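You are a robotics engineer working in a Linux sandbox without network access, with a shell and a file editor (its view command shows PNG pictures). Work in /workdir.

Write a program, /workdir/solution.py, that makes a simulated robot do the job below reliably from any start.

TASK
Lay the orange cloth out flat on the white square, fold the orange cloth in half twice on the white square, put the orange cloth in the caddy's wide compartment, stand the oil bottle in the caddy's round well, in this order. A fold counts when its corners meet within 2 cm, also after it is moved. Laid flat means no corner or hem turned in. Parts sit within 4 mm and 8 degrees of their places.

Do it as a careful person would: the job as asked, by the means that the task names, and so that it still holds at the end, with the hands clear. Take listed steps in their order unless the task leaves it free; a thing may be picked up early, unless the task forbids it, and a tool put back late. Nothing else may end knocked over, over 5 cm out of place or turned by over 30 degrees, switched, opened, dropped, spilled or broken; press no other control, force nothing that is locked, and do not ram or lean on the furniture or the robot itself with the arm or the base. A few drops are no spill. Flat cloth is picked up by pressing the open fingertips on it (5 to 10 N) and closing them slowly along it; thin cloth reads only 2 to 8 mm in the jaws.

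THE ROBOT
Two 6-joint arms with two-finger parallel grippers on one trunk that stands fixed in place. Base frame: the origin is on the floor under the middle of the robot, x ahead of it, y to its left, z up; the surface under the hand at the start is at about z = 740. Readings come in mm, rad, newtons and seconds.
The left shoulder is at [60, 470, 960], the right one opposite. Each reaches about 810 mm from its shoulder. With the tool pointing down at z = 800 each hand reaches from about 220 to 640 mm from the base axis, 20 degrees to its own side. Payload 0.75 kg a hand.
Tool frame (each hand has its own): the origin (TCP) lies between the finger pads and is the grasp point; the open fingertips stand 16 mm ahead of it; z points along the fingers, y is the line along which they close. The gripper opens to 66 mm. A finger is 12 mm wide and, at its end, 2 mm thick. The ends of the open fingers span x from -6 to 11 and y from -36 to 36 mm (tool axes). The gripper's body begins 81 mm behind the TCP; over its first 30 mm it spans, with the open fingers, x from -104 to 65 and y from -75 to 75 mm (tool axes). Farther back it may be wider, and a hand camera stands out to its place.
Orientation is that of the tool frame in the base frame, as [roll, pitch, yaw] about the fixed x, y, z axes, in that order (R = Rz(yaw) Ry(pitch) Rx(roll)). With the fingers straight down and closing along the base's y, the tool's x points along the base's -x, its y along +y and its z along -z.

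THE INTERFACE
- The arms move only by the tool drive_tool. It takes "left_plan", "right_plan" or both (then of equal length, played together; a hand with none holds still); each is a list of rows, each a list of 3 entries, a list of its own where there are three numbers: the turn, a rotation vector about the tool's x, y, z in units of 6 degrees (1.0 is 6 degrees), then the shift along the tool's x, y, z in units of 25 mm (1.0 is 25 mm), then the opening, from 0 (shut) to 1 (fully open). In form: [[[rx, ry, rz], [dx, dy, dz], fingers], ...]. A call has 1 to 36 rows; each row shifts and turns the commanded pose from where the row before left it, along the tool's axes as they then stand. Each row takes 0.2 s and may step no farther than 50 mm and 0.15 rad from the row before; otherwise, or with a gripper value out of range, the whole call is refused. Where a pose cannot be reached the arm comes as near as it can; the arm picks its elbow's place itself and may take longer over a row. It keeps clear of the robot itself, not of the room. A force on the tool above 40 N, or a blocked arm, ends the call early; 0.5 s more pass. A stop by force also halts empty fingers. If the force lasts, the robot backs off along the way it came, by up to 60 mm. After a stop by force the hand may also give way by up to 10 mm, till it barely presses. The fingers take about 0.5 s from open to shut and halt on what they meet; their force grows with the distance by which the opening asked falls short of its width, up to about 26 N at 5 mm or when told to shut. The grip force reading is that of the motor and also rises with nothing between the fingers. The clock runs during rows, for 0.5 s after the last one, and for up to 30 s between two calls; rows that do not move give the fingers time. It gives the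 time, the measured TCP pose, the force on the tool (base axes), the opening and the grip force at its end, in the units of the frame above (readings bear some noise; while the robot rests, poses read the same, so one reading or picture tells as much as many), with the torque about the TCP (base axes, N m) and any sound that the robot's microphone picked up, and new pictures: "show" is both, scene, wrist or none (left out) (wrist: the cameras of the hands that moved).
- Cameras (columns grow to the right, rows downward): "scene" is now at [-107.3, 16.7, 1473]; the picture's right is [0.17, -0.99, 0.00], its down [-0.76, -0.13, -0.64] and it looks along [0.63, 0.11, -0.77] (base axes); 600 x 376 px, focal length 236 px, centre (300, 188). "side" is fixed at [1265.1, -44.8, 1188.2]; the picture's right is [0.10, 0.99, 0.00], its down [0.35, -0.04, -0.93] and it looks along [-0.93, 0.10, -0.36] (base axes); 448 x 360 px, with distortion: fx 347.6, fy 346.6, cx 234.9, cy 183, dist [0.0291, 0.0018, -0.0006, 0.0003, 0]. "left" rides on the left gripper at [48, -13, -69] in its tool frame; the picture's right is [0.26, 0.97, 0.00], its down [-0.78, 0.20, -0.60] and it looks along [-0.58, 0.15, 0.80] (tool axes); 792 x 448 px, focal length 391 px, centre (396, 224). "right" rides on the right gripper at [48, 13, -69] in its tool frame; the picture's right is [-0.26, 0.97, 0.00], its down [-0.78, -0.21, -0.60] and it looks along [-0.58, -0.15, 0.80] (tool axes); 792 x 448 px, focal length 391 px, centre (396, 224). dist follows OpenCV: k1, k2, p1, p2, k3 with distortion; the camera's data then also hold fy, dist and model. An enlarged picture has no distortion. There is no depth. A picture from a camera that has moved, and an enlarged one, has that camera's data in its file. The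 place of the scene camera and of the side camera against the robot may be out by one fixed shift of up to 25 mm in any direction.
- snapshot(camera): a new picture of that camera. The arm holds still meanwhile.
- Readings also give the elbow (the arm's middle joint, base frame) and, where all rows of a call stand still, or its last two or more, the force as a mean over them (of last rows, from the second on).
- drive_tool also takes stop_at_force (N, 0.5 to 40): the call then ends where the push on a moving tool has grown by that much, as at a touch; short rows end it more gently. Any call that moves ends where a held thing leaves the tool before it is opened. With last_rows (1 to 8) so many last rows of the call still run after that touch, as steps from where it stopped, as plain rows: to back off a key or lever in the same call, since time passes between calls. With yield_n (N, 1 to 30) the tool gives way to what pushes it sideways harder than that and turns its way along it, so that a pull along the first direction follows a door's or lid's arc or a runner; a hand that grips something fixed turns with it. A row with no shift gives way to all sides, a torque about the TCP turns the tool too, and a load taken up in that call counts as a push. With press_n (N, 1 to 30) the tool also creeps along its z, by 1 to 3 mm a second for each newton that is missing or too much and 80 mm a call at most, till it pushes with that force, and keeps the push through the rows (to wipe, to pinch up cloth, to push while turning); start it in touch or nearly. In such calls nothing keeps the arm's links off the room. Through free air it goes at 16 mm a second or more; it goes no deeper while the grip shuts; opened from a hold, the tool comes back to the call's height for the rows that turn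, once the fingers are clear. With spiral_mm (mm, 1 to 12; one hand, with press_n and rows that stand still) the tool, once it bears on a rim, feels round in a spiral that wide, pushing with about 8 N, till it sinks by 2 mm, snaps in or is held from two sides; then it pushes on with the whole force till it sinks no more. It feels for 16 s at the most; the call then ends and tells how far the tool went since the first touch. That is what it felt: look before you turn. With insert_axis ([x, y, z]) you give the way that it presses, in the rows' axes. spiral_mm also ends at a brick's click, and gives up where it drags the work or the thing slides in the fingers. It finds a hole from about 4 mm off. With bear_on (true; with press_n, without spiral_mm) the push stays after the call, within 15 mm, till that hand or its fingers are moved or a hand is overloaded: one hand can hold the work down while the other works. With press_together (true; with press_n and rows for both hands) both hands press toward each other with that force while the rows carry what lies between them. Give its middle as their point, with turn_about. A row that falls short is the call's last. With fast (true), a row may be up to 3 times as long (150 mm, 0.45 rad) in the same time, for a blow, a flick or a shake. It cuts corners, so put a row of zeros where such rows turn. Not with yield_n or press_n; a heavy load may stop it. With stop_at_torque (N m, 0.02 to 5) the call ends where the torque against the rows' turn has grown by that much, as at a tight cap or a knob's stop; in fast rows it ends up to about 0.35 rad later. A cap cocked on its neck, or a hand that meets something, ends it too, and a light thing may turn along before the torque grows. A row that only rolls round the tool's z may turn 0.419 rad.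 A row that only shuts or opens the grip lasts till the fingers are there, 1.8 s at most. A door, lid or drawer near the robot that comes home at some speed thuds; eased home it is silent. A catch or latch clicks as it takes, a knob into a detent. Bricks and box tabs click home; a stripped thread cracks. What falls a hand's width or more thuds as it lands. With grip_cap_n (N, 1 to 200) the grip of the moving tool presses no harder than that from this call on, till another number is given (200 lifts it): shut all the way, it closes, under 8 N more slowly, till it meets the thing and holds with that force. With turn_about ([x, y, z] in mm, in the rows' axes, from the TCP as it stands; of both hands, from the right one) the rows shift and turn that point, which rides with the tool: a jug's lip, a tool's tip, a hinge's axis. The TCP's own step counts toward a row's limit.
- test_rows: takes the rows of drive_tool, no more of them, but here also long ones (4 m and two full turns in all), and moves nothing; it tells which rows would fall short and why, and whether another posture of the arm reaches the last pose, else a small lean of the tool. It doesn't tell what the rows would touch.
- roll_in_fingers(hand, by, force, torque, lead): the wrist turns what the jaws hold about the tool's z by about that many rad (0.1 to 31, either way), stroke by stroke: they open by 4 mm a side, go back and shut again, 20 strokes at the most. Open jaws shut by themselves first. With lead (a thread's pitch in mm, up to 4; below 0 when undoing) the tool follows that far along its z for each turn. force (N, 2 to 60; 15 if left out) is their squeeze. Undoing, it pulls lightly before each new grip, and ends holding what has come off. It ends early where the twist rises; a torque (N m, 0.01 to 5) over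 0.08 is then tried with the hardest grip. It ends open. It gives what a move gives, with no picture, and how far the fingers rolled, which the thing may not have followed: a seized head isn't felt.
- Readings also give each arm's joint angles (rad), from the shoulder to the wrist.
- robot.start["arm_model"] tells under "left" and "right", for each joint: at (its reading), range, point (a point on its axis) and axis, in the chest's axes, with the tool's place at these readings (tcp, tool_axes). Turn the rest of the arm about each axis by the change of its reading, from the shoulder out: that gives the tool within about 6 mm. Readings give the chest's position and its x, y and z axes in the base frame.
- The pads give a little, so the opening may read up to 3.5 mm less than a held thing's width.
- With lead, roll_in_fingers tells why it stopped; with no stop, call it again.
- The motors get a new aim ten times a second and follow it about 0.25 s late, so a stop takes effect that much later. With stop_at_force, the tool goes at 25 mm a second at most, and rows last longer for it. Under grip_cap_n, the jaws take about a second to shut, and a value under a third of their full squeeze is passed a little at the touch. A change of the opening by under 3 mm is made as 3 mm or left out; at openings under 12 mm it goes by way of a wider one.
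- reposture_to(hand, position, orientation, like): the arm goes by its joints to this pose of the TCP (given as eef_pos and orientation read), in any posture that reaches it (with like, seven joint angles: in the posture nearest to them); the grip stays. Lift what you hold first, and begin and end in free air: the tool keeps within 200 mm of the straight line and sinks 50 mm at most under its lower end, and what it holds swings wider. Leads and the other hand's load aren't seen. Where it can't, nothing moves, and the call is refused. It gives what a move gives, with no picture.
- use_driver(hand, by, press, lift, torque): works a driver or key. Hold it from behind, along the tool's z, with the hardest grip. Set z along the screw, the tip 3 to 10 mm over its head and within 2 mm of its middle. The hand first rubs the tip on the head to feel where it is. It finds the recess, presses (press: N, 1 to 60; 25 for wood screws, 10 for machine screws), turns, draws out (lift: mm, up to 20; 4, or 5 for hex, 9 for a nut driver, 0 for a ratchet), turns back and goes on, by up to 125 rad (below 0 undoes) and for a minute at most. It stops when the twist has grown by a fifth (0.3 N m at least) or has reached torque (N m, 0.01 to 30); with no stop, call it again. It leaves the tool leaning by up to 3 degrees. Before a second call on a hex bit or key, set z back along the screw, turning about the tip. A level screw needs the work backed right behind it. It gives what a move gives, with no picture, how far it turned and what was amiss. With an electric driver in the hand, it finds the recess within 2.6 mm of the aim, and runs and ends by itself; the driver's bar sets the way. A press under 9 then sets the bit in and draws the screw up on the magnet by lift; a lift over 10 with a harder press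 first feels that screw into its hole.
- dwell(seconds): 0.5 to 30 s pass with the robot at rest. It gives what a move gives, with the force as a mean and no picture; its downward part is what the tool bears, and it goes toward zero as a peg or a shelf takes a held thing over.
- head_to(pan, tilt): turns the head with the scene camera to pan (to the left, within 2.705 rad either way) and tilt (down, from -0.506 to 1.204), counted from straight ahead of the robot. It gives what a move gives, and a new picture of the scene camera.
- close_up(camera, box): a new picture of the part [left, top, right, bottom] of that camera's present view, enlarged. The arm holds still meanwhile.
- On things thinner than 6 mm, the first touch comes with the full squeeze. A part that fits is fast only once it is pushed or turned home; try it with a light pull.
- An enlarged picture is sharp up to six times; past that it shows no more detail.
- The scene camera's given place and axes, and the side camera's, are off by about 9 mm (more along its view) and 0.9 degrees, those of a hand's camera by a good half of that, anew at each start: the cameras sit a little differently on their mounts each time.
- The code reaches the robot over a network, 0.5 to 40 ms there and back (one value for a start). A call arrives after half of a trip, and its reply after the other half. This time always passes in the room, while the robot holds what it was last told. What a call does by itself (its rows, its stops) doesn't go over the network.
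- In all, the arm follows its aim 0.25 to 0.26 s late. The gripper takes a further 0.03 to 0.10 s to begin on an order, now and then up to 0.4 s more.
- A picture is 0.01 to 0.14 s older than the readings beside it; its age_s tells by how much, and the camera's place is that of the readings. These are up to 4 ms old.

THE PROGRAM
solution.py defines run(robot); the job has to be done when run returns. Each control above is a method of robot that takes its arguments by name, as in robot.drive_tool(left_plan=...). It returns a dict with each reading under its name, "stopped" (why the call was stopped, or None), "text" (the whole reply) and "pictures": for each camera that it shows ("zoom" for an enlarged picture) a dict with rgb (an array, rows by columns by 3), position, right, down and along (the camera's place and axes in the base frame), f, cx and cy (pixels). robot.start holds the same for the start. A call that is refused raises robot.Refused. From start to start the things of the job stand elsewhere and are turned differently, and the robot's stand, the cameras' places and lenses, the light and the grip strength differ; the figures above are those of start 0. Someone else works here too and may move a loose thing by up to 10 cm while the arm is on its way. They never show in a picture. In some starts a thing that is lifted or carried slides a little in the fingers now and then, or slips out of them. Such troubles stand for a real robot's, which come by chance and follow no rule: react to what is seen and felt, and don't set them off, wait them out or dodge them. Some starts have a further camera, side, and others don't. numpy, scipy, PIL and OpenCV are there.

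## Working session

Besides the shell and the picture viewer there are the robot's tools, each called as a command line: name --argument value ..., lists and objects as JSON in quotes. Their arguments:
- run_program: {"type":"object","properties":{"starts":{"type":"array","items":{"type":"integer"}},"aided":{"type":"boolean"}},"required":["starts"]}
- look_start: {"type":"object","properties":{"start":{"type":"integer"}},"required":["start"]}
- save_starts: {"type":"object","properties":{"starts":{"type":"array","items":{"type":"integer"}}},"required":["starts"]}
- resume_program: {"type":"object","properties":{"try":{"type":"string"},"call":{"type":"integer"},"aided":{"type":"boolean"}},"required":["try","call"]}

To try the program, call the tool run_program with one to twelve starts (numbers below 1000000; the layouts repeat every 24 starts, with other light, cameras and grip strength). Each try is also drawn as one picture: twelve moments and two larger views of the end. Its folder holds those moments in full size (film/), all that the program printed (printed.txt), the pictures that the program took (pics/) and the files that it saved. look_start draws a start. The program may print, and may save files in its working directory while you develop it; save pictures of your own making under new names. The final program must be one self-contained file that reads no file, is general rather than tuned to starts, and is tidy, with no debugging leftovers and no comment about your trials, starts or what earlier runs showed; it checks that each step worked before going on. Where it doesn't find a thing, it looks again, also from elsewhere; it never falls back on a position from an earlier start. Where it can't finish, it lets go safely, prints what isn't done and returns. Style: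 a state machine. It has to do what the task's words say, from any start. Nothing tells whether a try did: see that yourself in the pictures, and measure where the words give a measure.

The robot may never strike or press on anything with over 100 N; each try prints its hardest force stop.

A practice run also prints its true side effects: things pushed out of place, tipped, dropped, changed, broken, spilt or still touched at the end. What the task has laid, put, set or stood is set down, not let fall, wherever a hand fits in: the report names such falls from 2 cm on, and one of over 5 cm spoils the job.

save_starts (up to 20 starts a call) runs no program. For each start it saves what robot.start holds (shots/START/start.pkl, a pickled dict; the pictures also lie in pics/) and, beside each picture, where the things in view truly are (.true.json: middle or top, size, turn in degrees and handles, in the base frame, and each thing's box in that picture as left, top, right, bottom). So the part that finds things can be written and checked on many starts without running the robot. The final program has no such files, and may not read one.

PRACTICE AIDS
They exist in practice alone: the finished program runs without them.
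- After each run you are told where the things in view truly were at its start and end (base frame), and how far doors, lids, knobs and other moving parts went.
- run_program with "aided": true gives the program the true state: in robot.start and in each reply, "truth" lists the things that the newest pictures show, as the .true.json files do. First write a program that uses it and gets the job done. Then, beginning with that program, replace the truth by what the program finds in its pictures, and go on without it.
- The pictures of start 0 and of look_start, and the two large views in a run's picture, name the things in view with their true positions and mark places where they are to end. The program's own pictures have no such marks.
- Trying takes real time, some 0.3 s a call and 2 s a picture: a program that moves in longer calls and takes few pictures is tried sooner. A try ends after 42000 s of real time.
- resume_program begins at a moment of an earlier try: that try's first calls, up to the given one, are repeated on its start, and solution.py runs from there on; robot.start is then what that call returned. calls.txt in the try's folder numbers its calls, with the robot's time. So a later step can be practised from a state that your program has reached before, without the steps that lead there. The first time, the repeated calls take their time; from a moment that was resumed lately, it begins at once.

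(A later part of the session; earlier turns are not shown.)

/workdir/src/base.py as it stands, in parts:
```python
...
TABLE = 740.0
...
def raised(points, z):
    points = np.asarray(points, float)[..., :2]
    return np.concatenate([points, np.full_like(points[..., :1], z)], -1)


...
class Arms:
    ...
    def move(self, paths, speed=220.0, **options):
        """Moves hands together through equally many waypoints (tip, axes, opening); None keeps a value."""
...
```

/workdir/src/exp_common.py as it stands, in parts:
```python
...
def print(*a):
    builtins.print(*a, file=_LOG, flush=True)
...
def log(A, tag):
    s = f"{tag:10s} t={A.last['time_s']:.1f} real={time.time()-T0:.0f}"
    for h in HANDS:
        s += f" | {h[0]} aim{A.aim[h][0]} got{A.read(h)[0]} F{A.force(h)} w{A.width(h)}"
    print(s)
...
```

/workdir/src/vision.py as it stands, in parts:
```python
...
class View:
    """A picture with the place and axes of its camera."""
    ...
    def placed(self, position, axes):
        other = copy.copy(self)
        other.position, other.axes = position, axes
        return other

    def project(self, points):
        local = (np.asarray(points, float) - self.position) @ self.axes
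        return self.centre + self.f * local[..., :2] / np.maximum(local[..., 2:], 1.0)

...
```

View /workdir/pics/m.png

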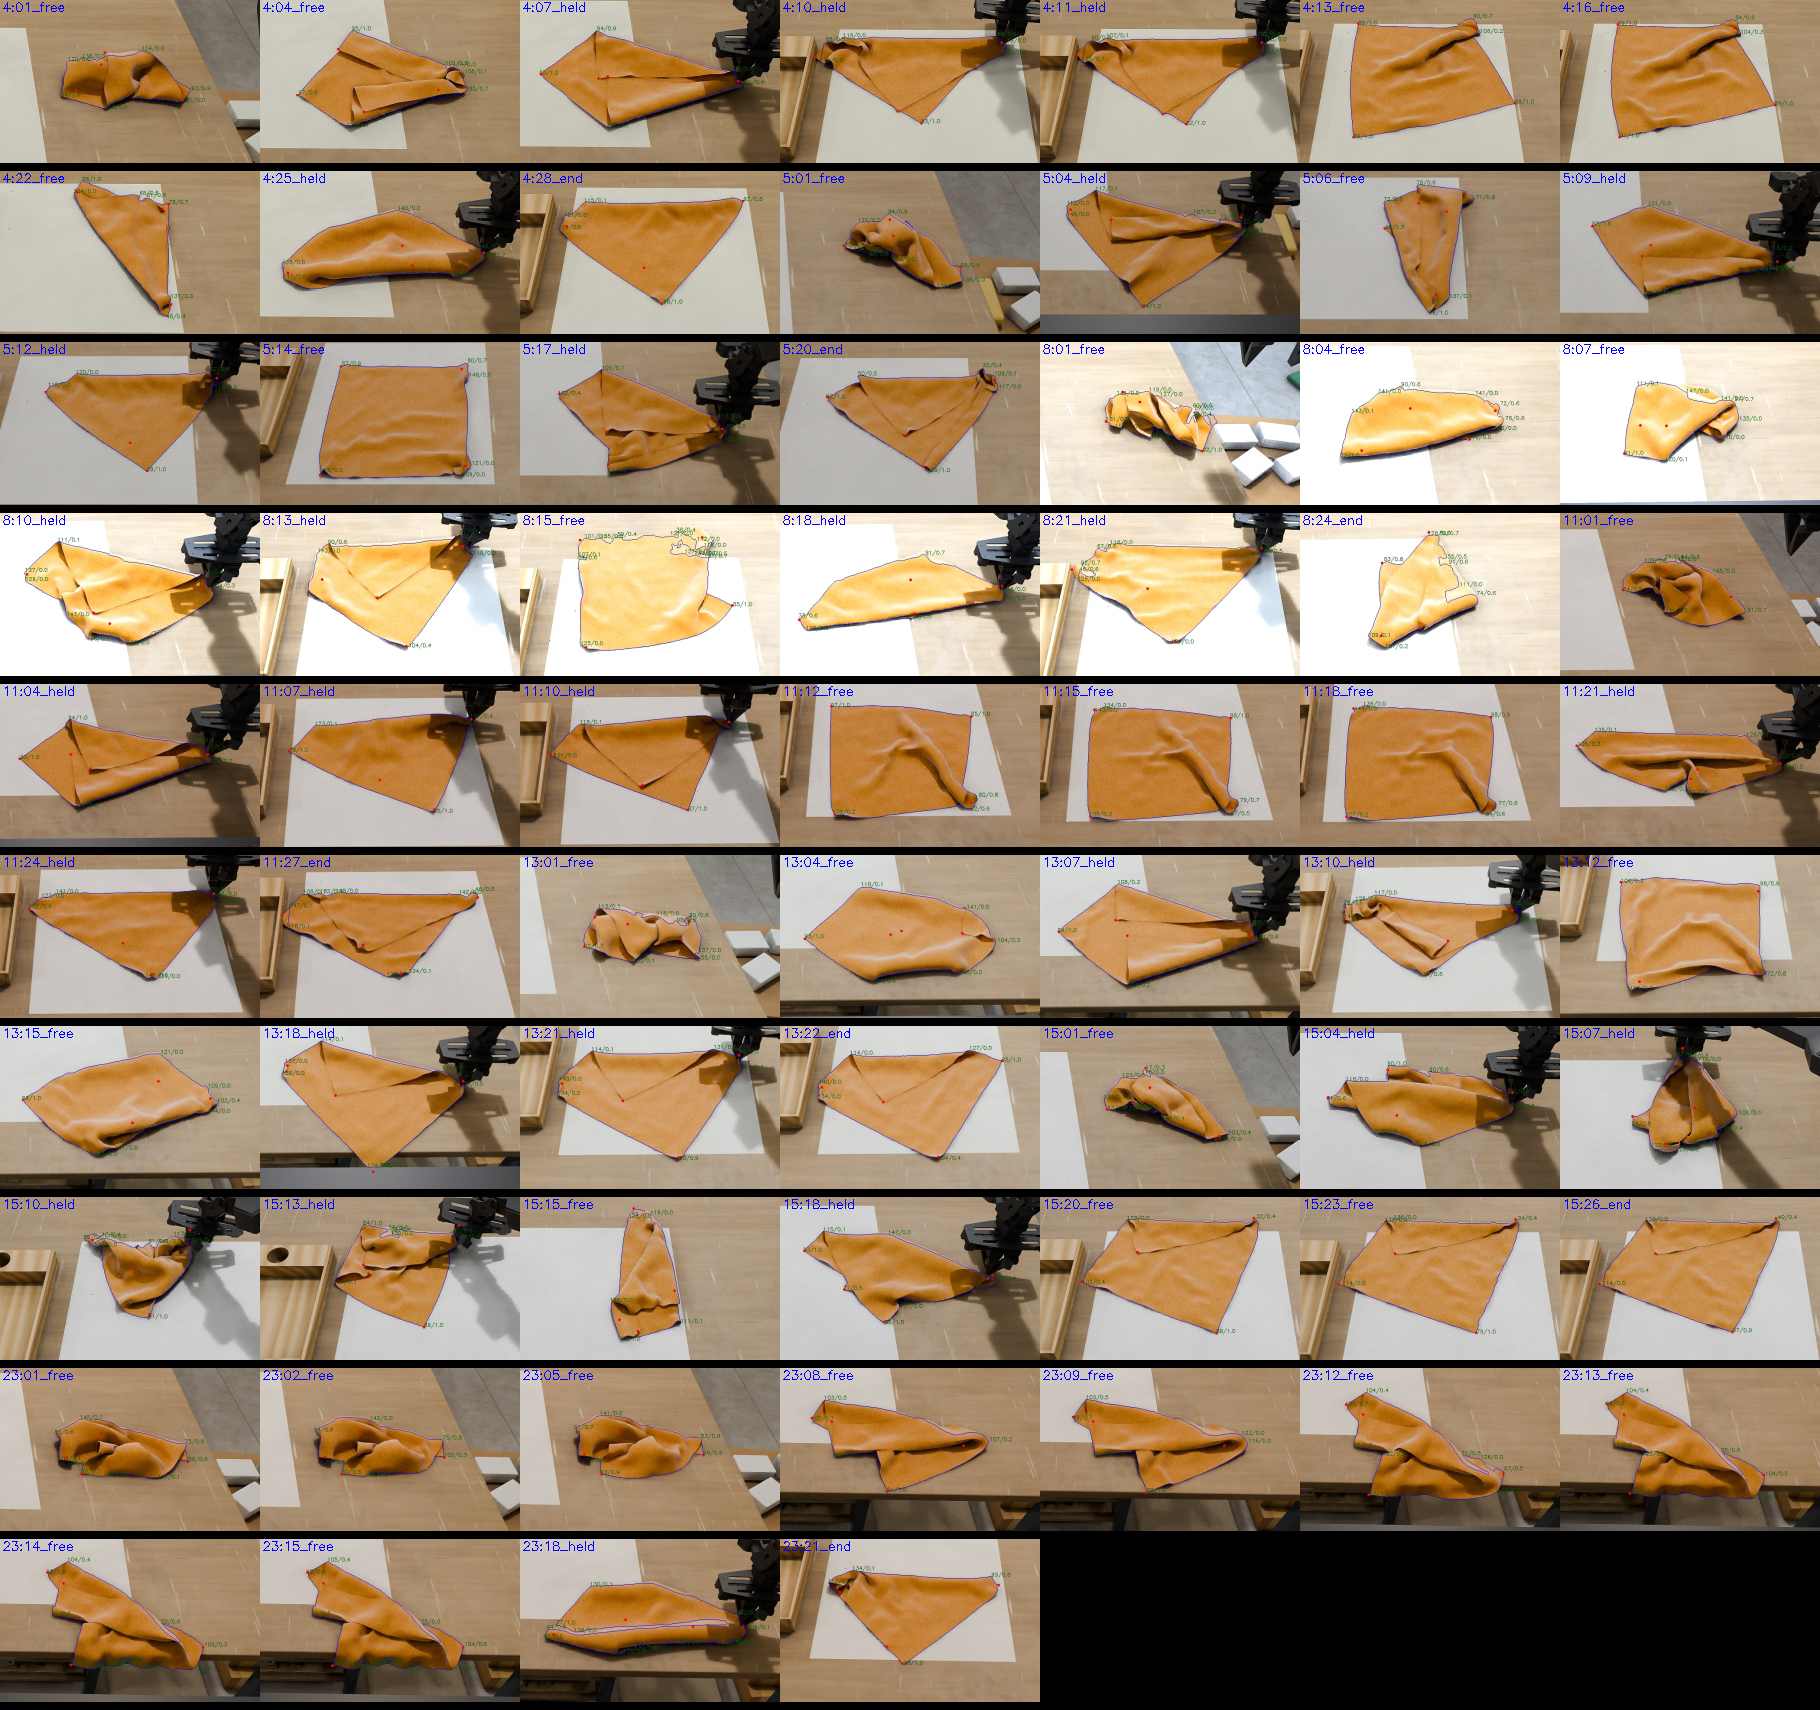

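```bash
cd /workdir; for k in 0 2 4 5 8 11 15; do echo "== $k"; grep -v "^LOOK\|^STATE" runs/007_start$k/log.txt | grep -B1 -A1 STOP | sed 's/hand out of reach, approached as far as the arm can//; s/real=[0-9]*//; s/F\[[^]]*\]//g; s/lag\[[^]]*\]//g; s/off\[[^]]*\]//g; s/; the commanded pose.*//; s/STOP drive_tool//' | grep -v "^--" | cut -c1-150 | head -14; done
cat > an6.py <<'E'
import pickle,glob,numpy as np,cv2
exec(open('src/base.py').read()); exec(open('src/vision.py').read())
ims=[]
for k in (10,5,11,15):
    d=pickle.load(open(f'shots/{k}/start.pkl','rb'))
    import json
    j=json.load(open(f'runs/007_start{k}/pics/002_scene.json')); j['rgb']=cv2.imread(f'runs/007_start{k}/pics/002_scene.png')[...,::-1]
    st=eval([l for l in open(f'runs/007_start{k}/log.txt') if l.startswith('STATE')][0][6:])
    v=View(j).placed(np.array(st['pos']),np.array(st['axes'])); S=np.array(st['square'])
    g=np.stack(np.meshgrid(np.arange(600,-500,-4.),np.arange(900,-700,-4.),indexing='ij'),-1)+S
    u=v.project(raised(g,740)).astype(np.float32); im=cv2.remap(v.rgb.astype(np.uint8),u[...,0],u[...,1],1)[...,::-1].copy(); im=cv2.resize(im,None,fx=2,fy=2)
    for x in range(-400,600,100): cv2.line(im,(0,(600-x)//2),(800,(600-x)//2),(0,0,255) if x==0 else (255,0,0),1)
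    for y in range(-600,900,100): cv2.line(im,((900-y)//2,0),((900-y)//2,550),(0,0,255) if y==0 else (255,0,0),1)
    ims.append(im)
cv2.imwrite('pics/m.png',np.vstack([np.hstack(ims[:2]),np.hstack(ims[2:])]))
E
python3 an6.py
```

```text
== 0
SHEET away True [255.   63.5] [625.   63.5] 255
   stopped in row 4 (left hand): the held thing left the tool
spread   t=63.9  | l at[352.3 -11.1 771.2]   w0.8 | r at[ 590.7 -128.1  776.5]   w2.7
== 2
SHEET away False [695.   61.7] [335.   61.7] 255
   stopped in row 4 (left hand): the held thing left the tool
spread   t=67.7  | l at[439.7 -14.6 812.3]   w0.3 | r at[ 605.8 -167.3  807.1]   w1.6
laid     t=137.2  | l at[331.9 177.9 755.7]   w1.3 | r at[334.3 -55.  755.5]   w3.2
   None ["left : row 1 (row 1: the arm can't take that pose from this posture; short by 0.0 mm and 0.052 rad)"]
PAIR False tip 253.45494275362438 [array([296. , 163.4]), array([338.2, -62.8])] [np.float64(0.0), np.float64(0.0)]
== 4
SHEET away False [695.    9.4] [302.    9.4] 240.0666404515842
   stopped in row 4 (left hand): the held thing left the tool
spread   t=130.0  | l at[389.7  92.7 810.7]   w0.0 | r at[ 443.3 -147.8  811.8]   w2.2
== 5
B [ 237.2 -129.3] 0.24
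   None ["left : row 2 (row 2: the arm would meet the robot's body; short by 6.0 mm and 0.0 rad)"]
down     t=44.8  | l at[ 237.8 -136.4  751.4]   w29.0 
   None ["left : row 1 (row 1: the arm would meet the robot's body; short by 15.0 mm and 0.052 rad)"]
   None ["left : row 1 (row 1: the arm would meet the robot's body; short by 12.0 mm and 0.035 rad)"]
   None ["left : row 1 (row 1: the arm would meet the robot's body; short by 13.0 mm and 0.052 rad)"]
shut     t=48.0  | l at[ 238.  -135.1  748.4]   w17.0 
== 8
shut     t=163.8  | l at[508.3 166.1 739.1]   w1.7 
   stopped in row 4 (left hand): the held thing left the tool
spread   t=165.2  | l at[499.6 166.2 805. ]   w0.7 | r at[ 585.8 -158.2  803.2]   w2.0
   None ['right : row 1 (row 1: joint 2 at its end (1 is at the shoulder); short by 51.0 mm and 0.017 rad)']
shaken   t=166.3  | l at[571.2 166.4 774.8]   w0.7 | r at[ 610.9 -159.8  790.5]   w2.0
== 11
down     t=39.0  | l at[ 362.2 -153.   746.9]   w28.9 
   None ['left : row 3 (row 3: joint 2 at its end (1 is at the shoulder); short by 3.0 mm and 0.0 rad)']
   None ['left : row 1 (row 1: joint 2 at its end (1 is at the shoulder); short by 10.0 mm and 0.017 rad)']
   None ['left : row 1 (row 1: joint 2 at its end (1 is at the shoulder); short by 10.0 mm and 0.017 rad)']
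shut     t=41.6  | l at[ 365.3 -154.7  747.2]   w2.2 
spread   t=45.5  | l at[ 402.    74.1 1025.2]   w1.9 | r at[ 398.2 -280.5 1038.7]   w2.2
   None ['left : row 1 (row 1: the arm is stretched; short by 12.0 mm and 0.0 rad)']
shaken   t=46.7  | l at[ 461.4   78.4 1016.5]   w1.9 | r at[ 464.3 -275.7 1004.5]   w2.2
down     t=60.8  | l at[481.8   5.6 743.5]   w29.4 
   None ['left : row 4 (row 4: joint 2 at its end (1 is at the shoulder); short by 9.0 mm and 0.0 rad)']
   None ['left : row 1 (row 1: joint 2 at its end (1 is at the shoulder); short by 16.0 mm and 0.017 rad)']
   None ['left : row 1 (row 1: joint 2 at its end (1 is at the shoulder); short by 17.0 mm and 0.017 rad)']
shut     t=63.5  | l at[490.3   3.1 743.9]   w1.6 
spread   t=67.5  | l at[ 404.9   74.9 1018.3]   w1.3 | r at[ 408.7 -245.3 1039.2]   w2.2
== 15
shut     t=42.2  | l at[409.9 -84.9 745.6]   w1.5 
   stopped in row 4 (left hand): the held thing left the tool
spread   t=43.9  | l at[410.6 -70.2 792. ]   w0.0 | r at[ 392.1 -357.4  799.1]   w2.3
   None ['left : row 1 (row 1: joint 2 at its end (1 is at the shoulder); short by 38.0 mm and 0.0 rad)']
shaken   t=44.8  | l at[449.8 -69.8 784. ]   w0.0 | r at[ 458.4 -358.4  768.5]   w2.3
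spread   t=64.4  | l at[ 400.8  167.2 1030. ]   w2.7 | r at[ 404.6  -23.4 1020.1]   w2.3
   None ['right : row 1 (row 1: the arm is stretched; short by 22.0 mm and 0.0 rad)']
shaken   t=65.3  | l at[ 466.6  169.  1005. ]   w2.7 | r at[ 453.8  -29.  1014.9]   w2.3
spread   t=82.8  | l at[ 403.6  167.6 1034.2]   w2.7 | r at[ 398.5  -10.  1026.6]   w2.3
   None ['right : row 1 (row 1: the arm is stretched; short by 19.0 mm and 0.0 rad)']
shaken   t=83.8  | l at[ 468.2  170.5 1013.6]   w2.7 | r at[ 450.8  -11.1 1017.6]   w2.3
SHEET away True [255.    8.4] [625.    8.4] 255
   stopped in row 4 (left hand): the held thing left the tool
spread   t=100.1  | l at[386.1  54.3 782.6]   w0.8 | r at[592.4 -19.6 778.3]   w2.3
```

View /workdir/pics/m.png

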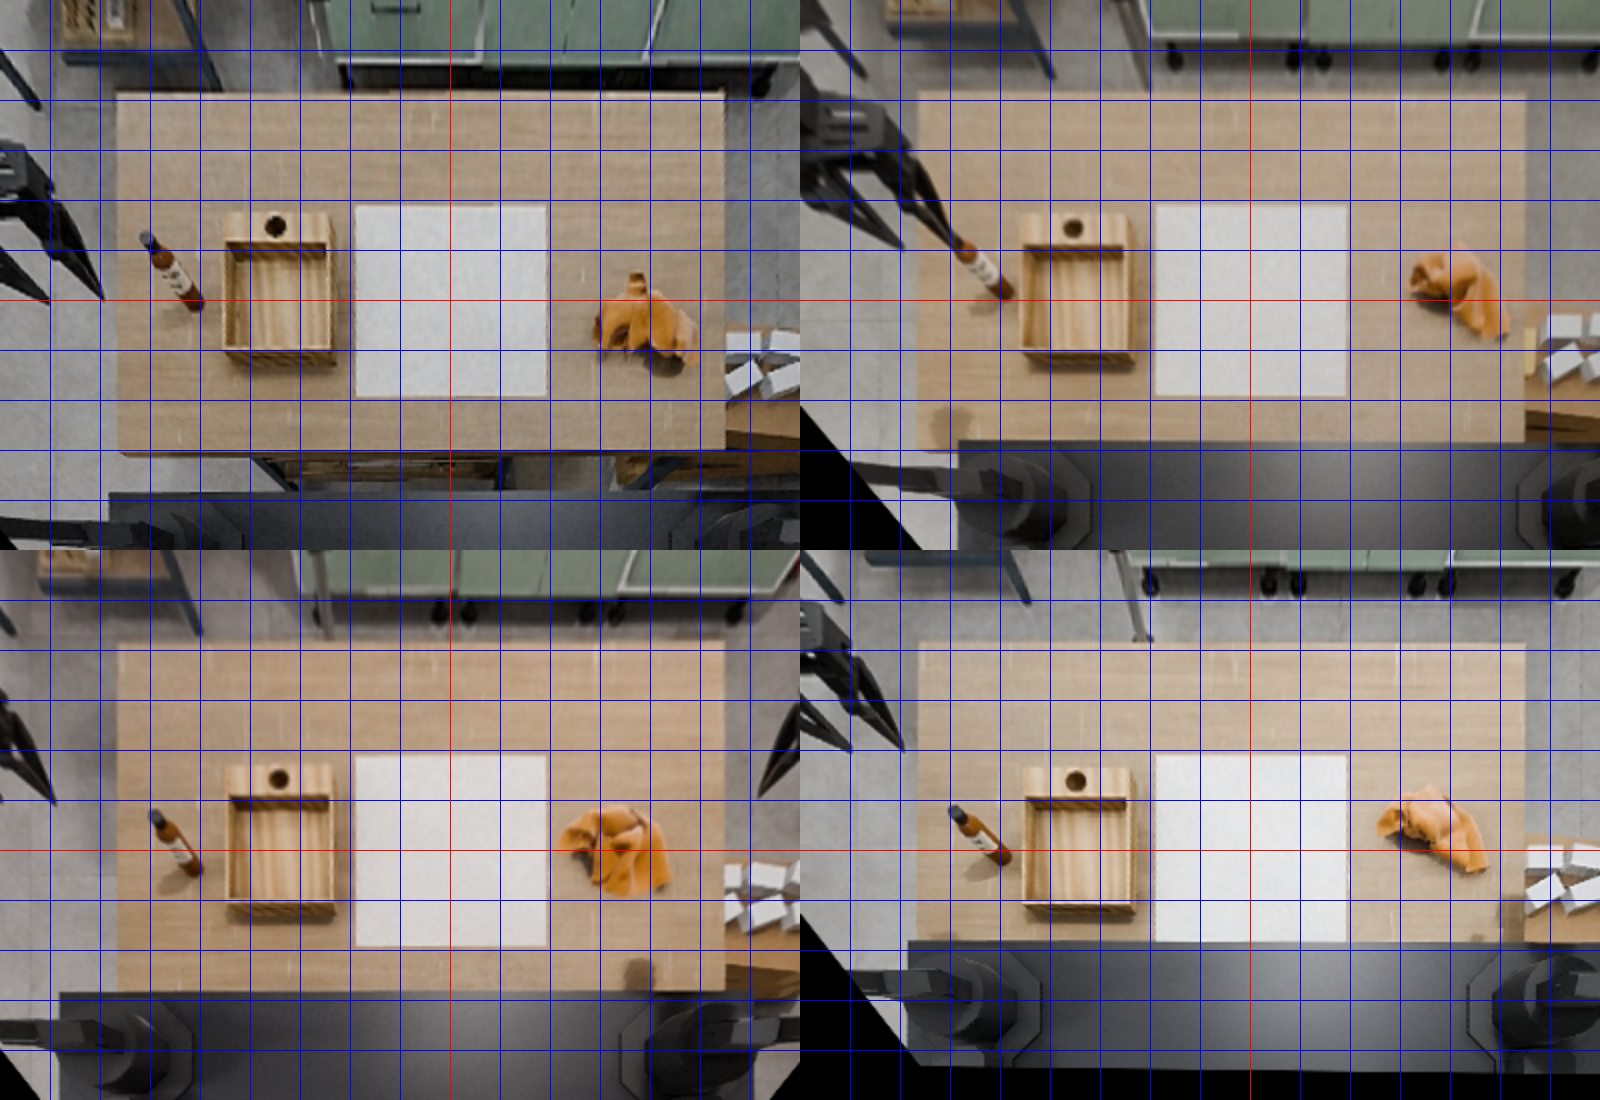

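```bash
cd /workdir
cat > an7.py <<'E'
import pickle,glob,numpy as np,cv2
for a,b in (('hang','shaken'),('tri','trishaken')):
    r=[]
    for f in sorted(glob.glob(f'runs/007_start*/v*_{a}.pkl')):
        n=int(f.split('/v')[1][:2]); g=f.split('/v')[0]+f'/v{n+1:02d}_{b}.pkl'
        z=[]
        for x in (f,g):
            d=pickle.load(open(x,'rb')); z.append(d['hands']['right'][0][2]-np.sort(np.array(d['truth']['own_corners'])[:,2])[:1].mean() if d['truth'] else np.nan)
        r.append(z)
    r=np.array(r); print(a,r[:,0].round().tolist(),(r[:,1]-r[:,0]).round().tolist())
d=pickle.load(open('runs/007_start8/v15_free.pkl','rb')); im=d['rgb']; L=np.log(cv2.GaussianBlur(im.astype(np.float32),(0,0),.7)+6)
o=[im[...,::-1]]+[cv2.applyColorMap(np.clip(x,0,255).astype(np.uint8),cv2.COLORMAP_TURBO) for x in ((L[...,0]-L[...,2])*300,(L[...,0]-L[...,1])*900)]
d=pickle.load(open('runs/007_start0/v04_held.pkl','rb')); im=d['rgb']; L=np.log(cv2.GaussianBlur(im.astype(np.float32),(0,0),.7)+6)
p=[im[...,::-1]]+[cv2.applyColorMap(np.clip(x,0,255).astype(np.uint8),cv2.COLORMAP_TURBO) for x in ((L[...,0]-L[...,2])*200,(L[...,0]-L[...,1])*500)]
f=lambda i: cv2.resize(i,(600,376))
cv2.imwrite('pics/m.png',np.vstack([np.hstack([f(i) for i in o]),np.hstack([f(i) for i in p])]))
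E
python3 an7.py
```

```text
hang [390.0, 236.0, 411.0, 383.0, 346.0, 382.0, 393.0, 386.0, 407.0, 87.0, 396.0, 358.0, 397.0, 354.0, 380.0, 398.0, 404.0, 78.0, 398.0, 362.0, 468.0, 373.0, 234.0, 390.0, 325.0, 382.0, 395.0, 402.0, 367.0, 352.0, 351.0, 228.0, 381.0, 405.0, 405.0, 471.0] [9.0, 6.0, 1.0, 0.0, -8.0, 9.0, -3.0, -1.0, 3.0, -10.0, -4.0, -9.0, 1.0, -10.0, 1.0, 1.0, 0.0, 2.0, -0.0, 12.0, 1.0, -2.0, -0.0, -4.0, -2.0, 17.0, 2.0, -0.0, 1.0, -1.0, -1.0, 4.0, 5.0, -9.0, 2.0, -0.0]
tri [251.0, 236.0, 179.0, 286.0, 252.0, 243.0, 203.0, 235.0, 229.0, 225.0, 221.0, 201.0, 234.0, 58.0, 240.0, 249.0, 220.0, 187.0, 198.0, 211.0, 238.0, 230.0, 212.0, 243.0, 230.0, 62.0] [-12.0, -5.0, -0.0, -8.0, -4.0, 1.0, 3.0, -7.0, -4.0, -2.0, 2.0, -1.0, -2.0, -31.0, -1.0, -13.0, -1.0, -7.0, 1.0, 4.0, 4.0, 1.0, -3.0, -1.0, 1.0, -13.0]
```

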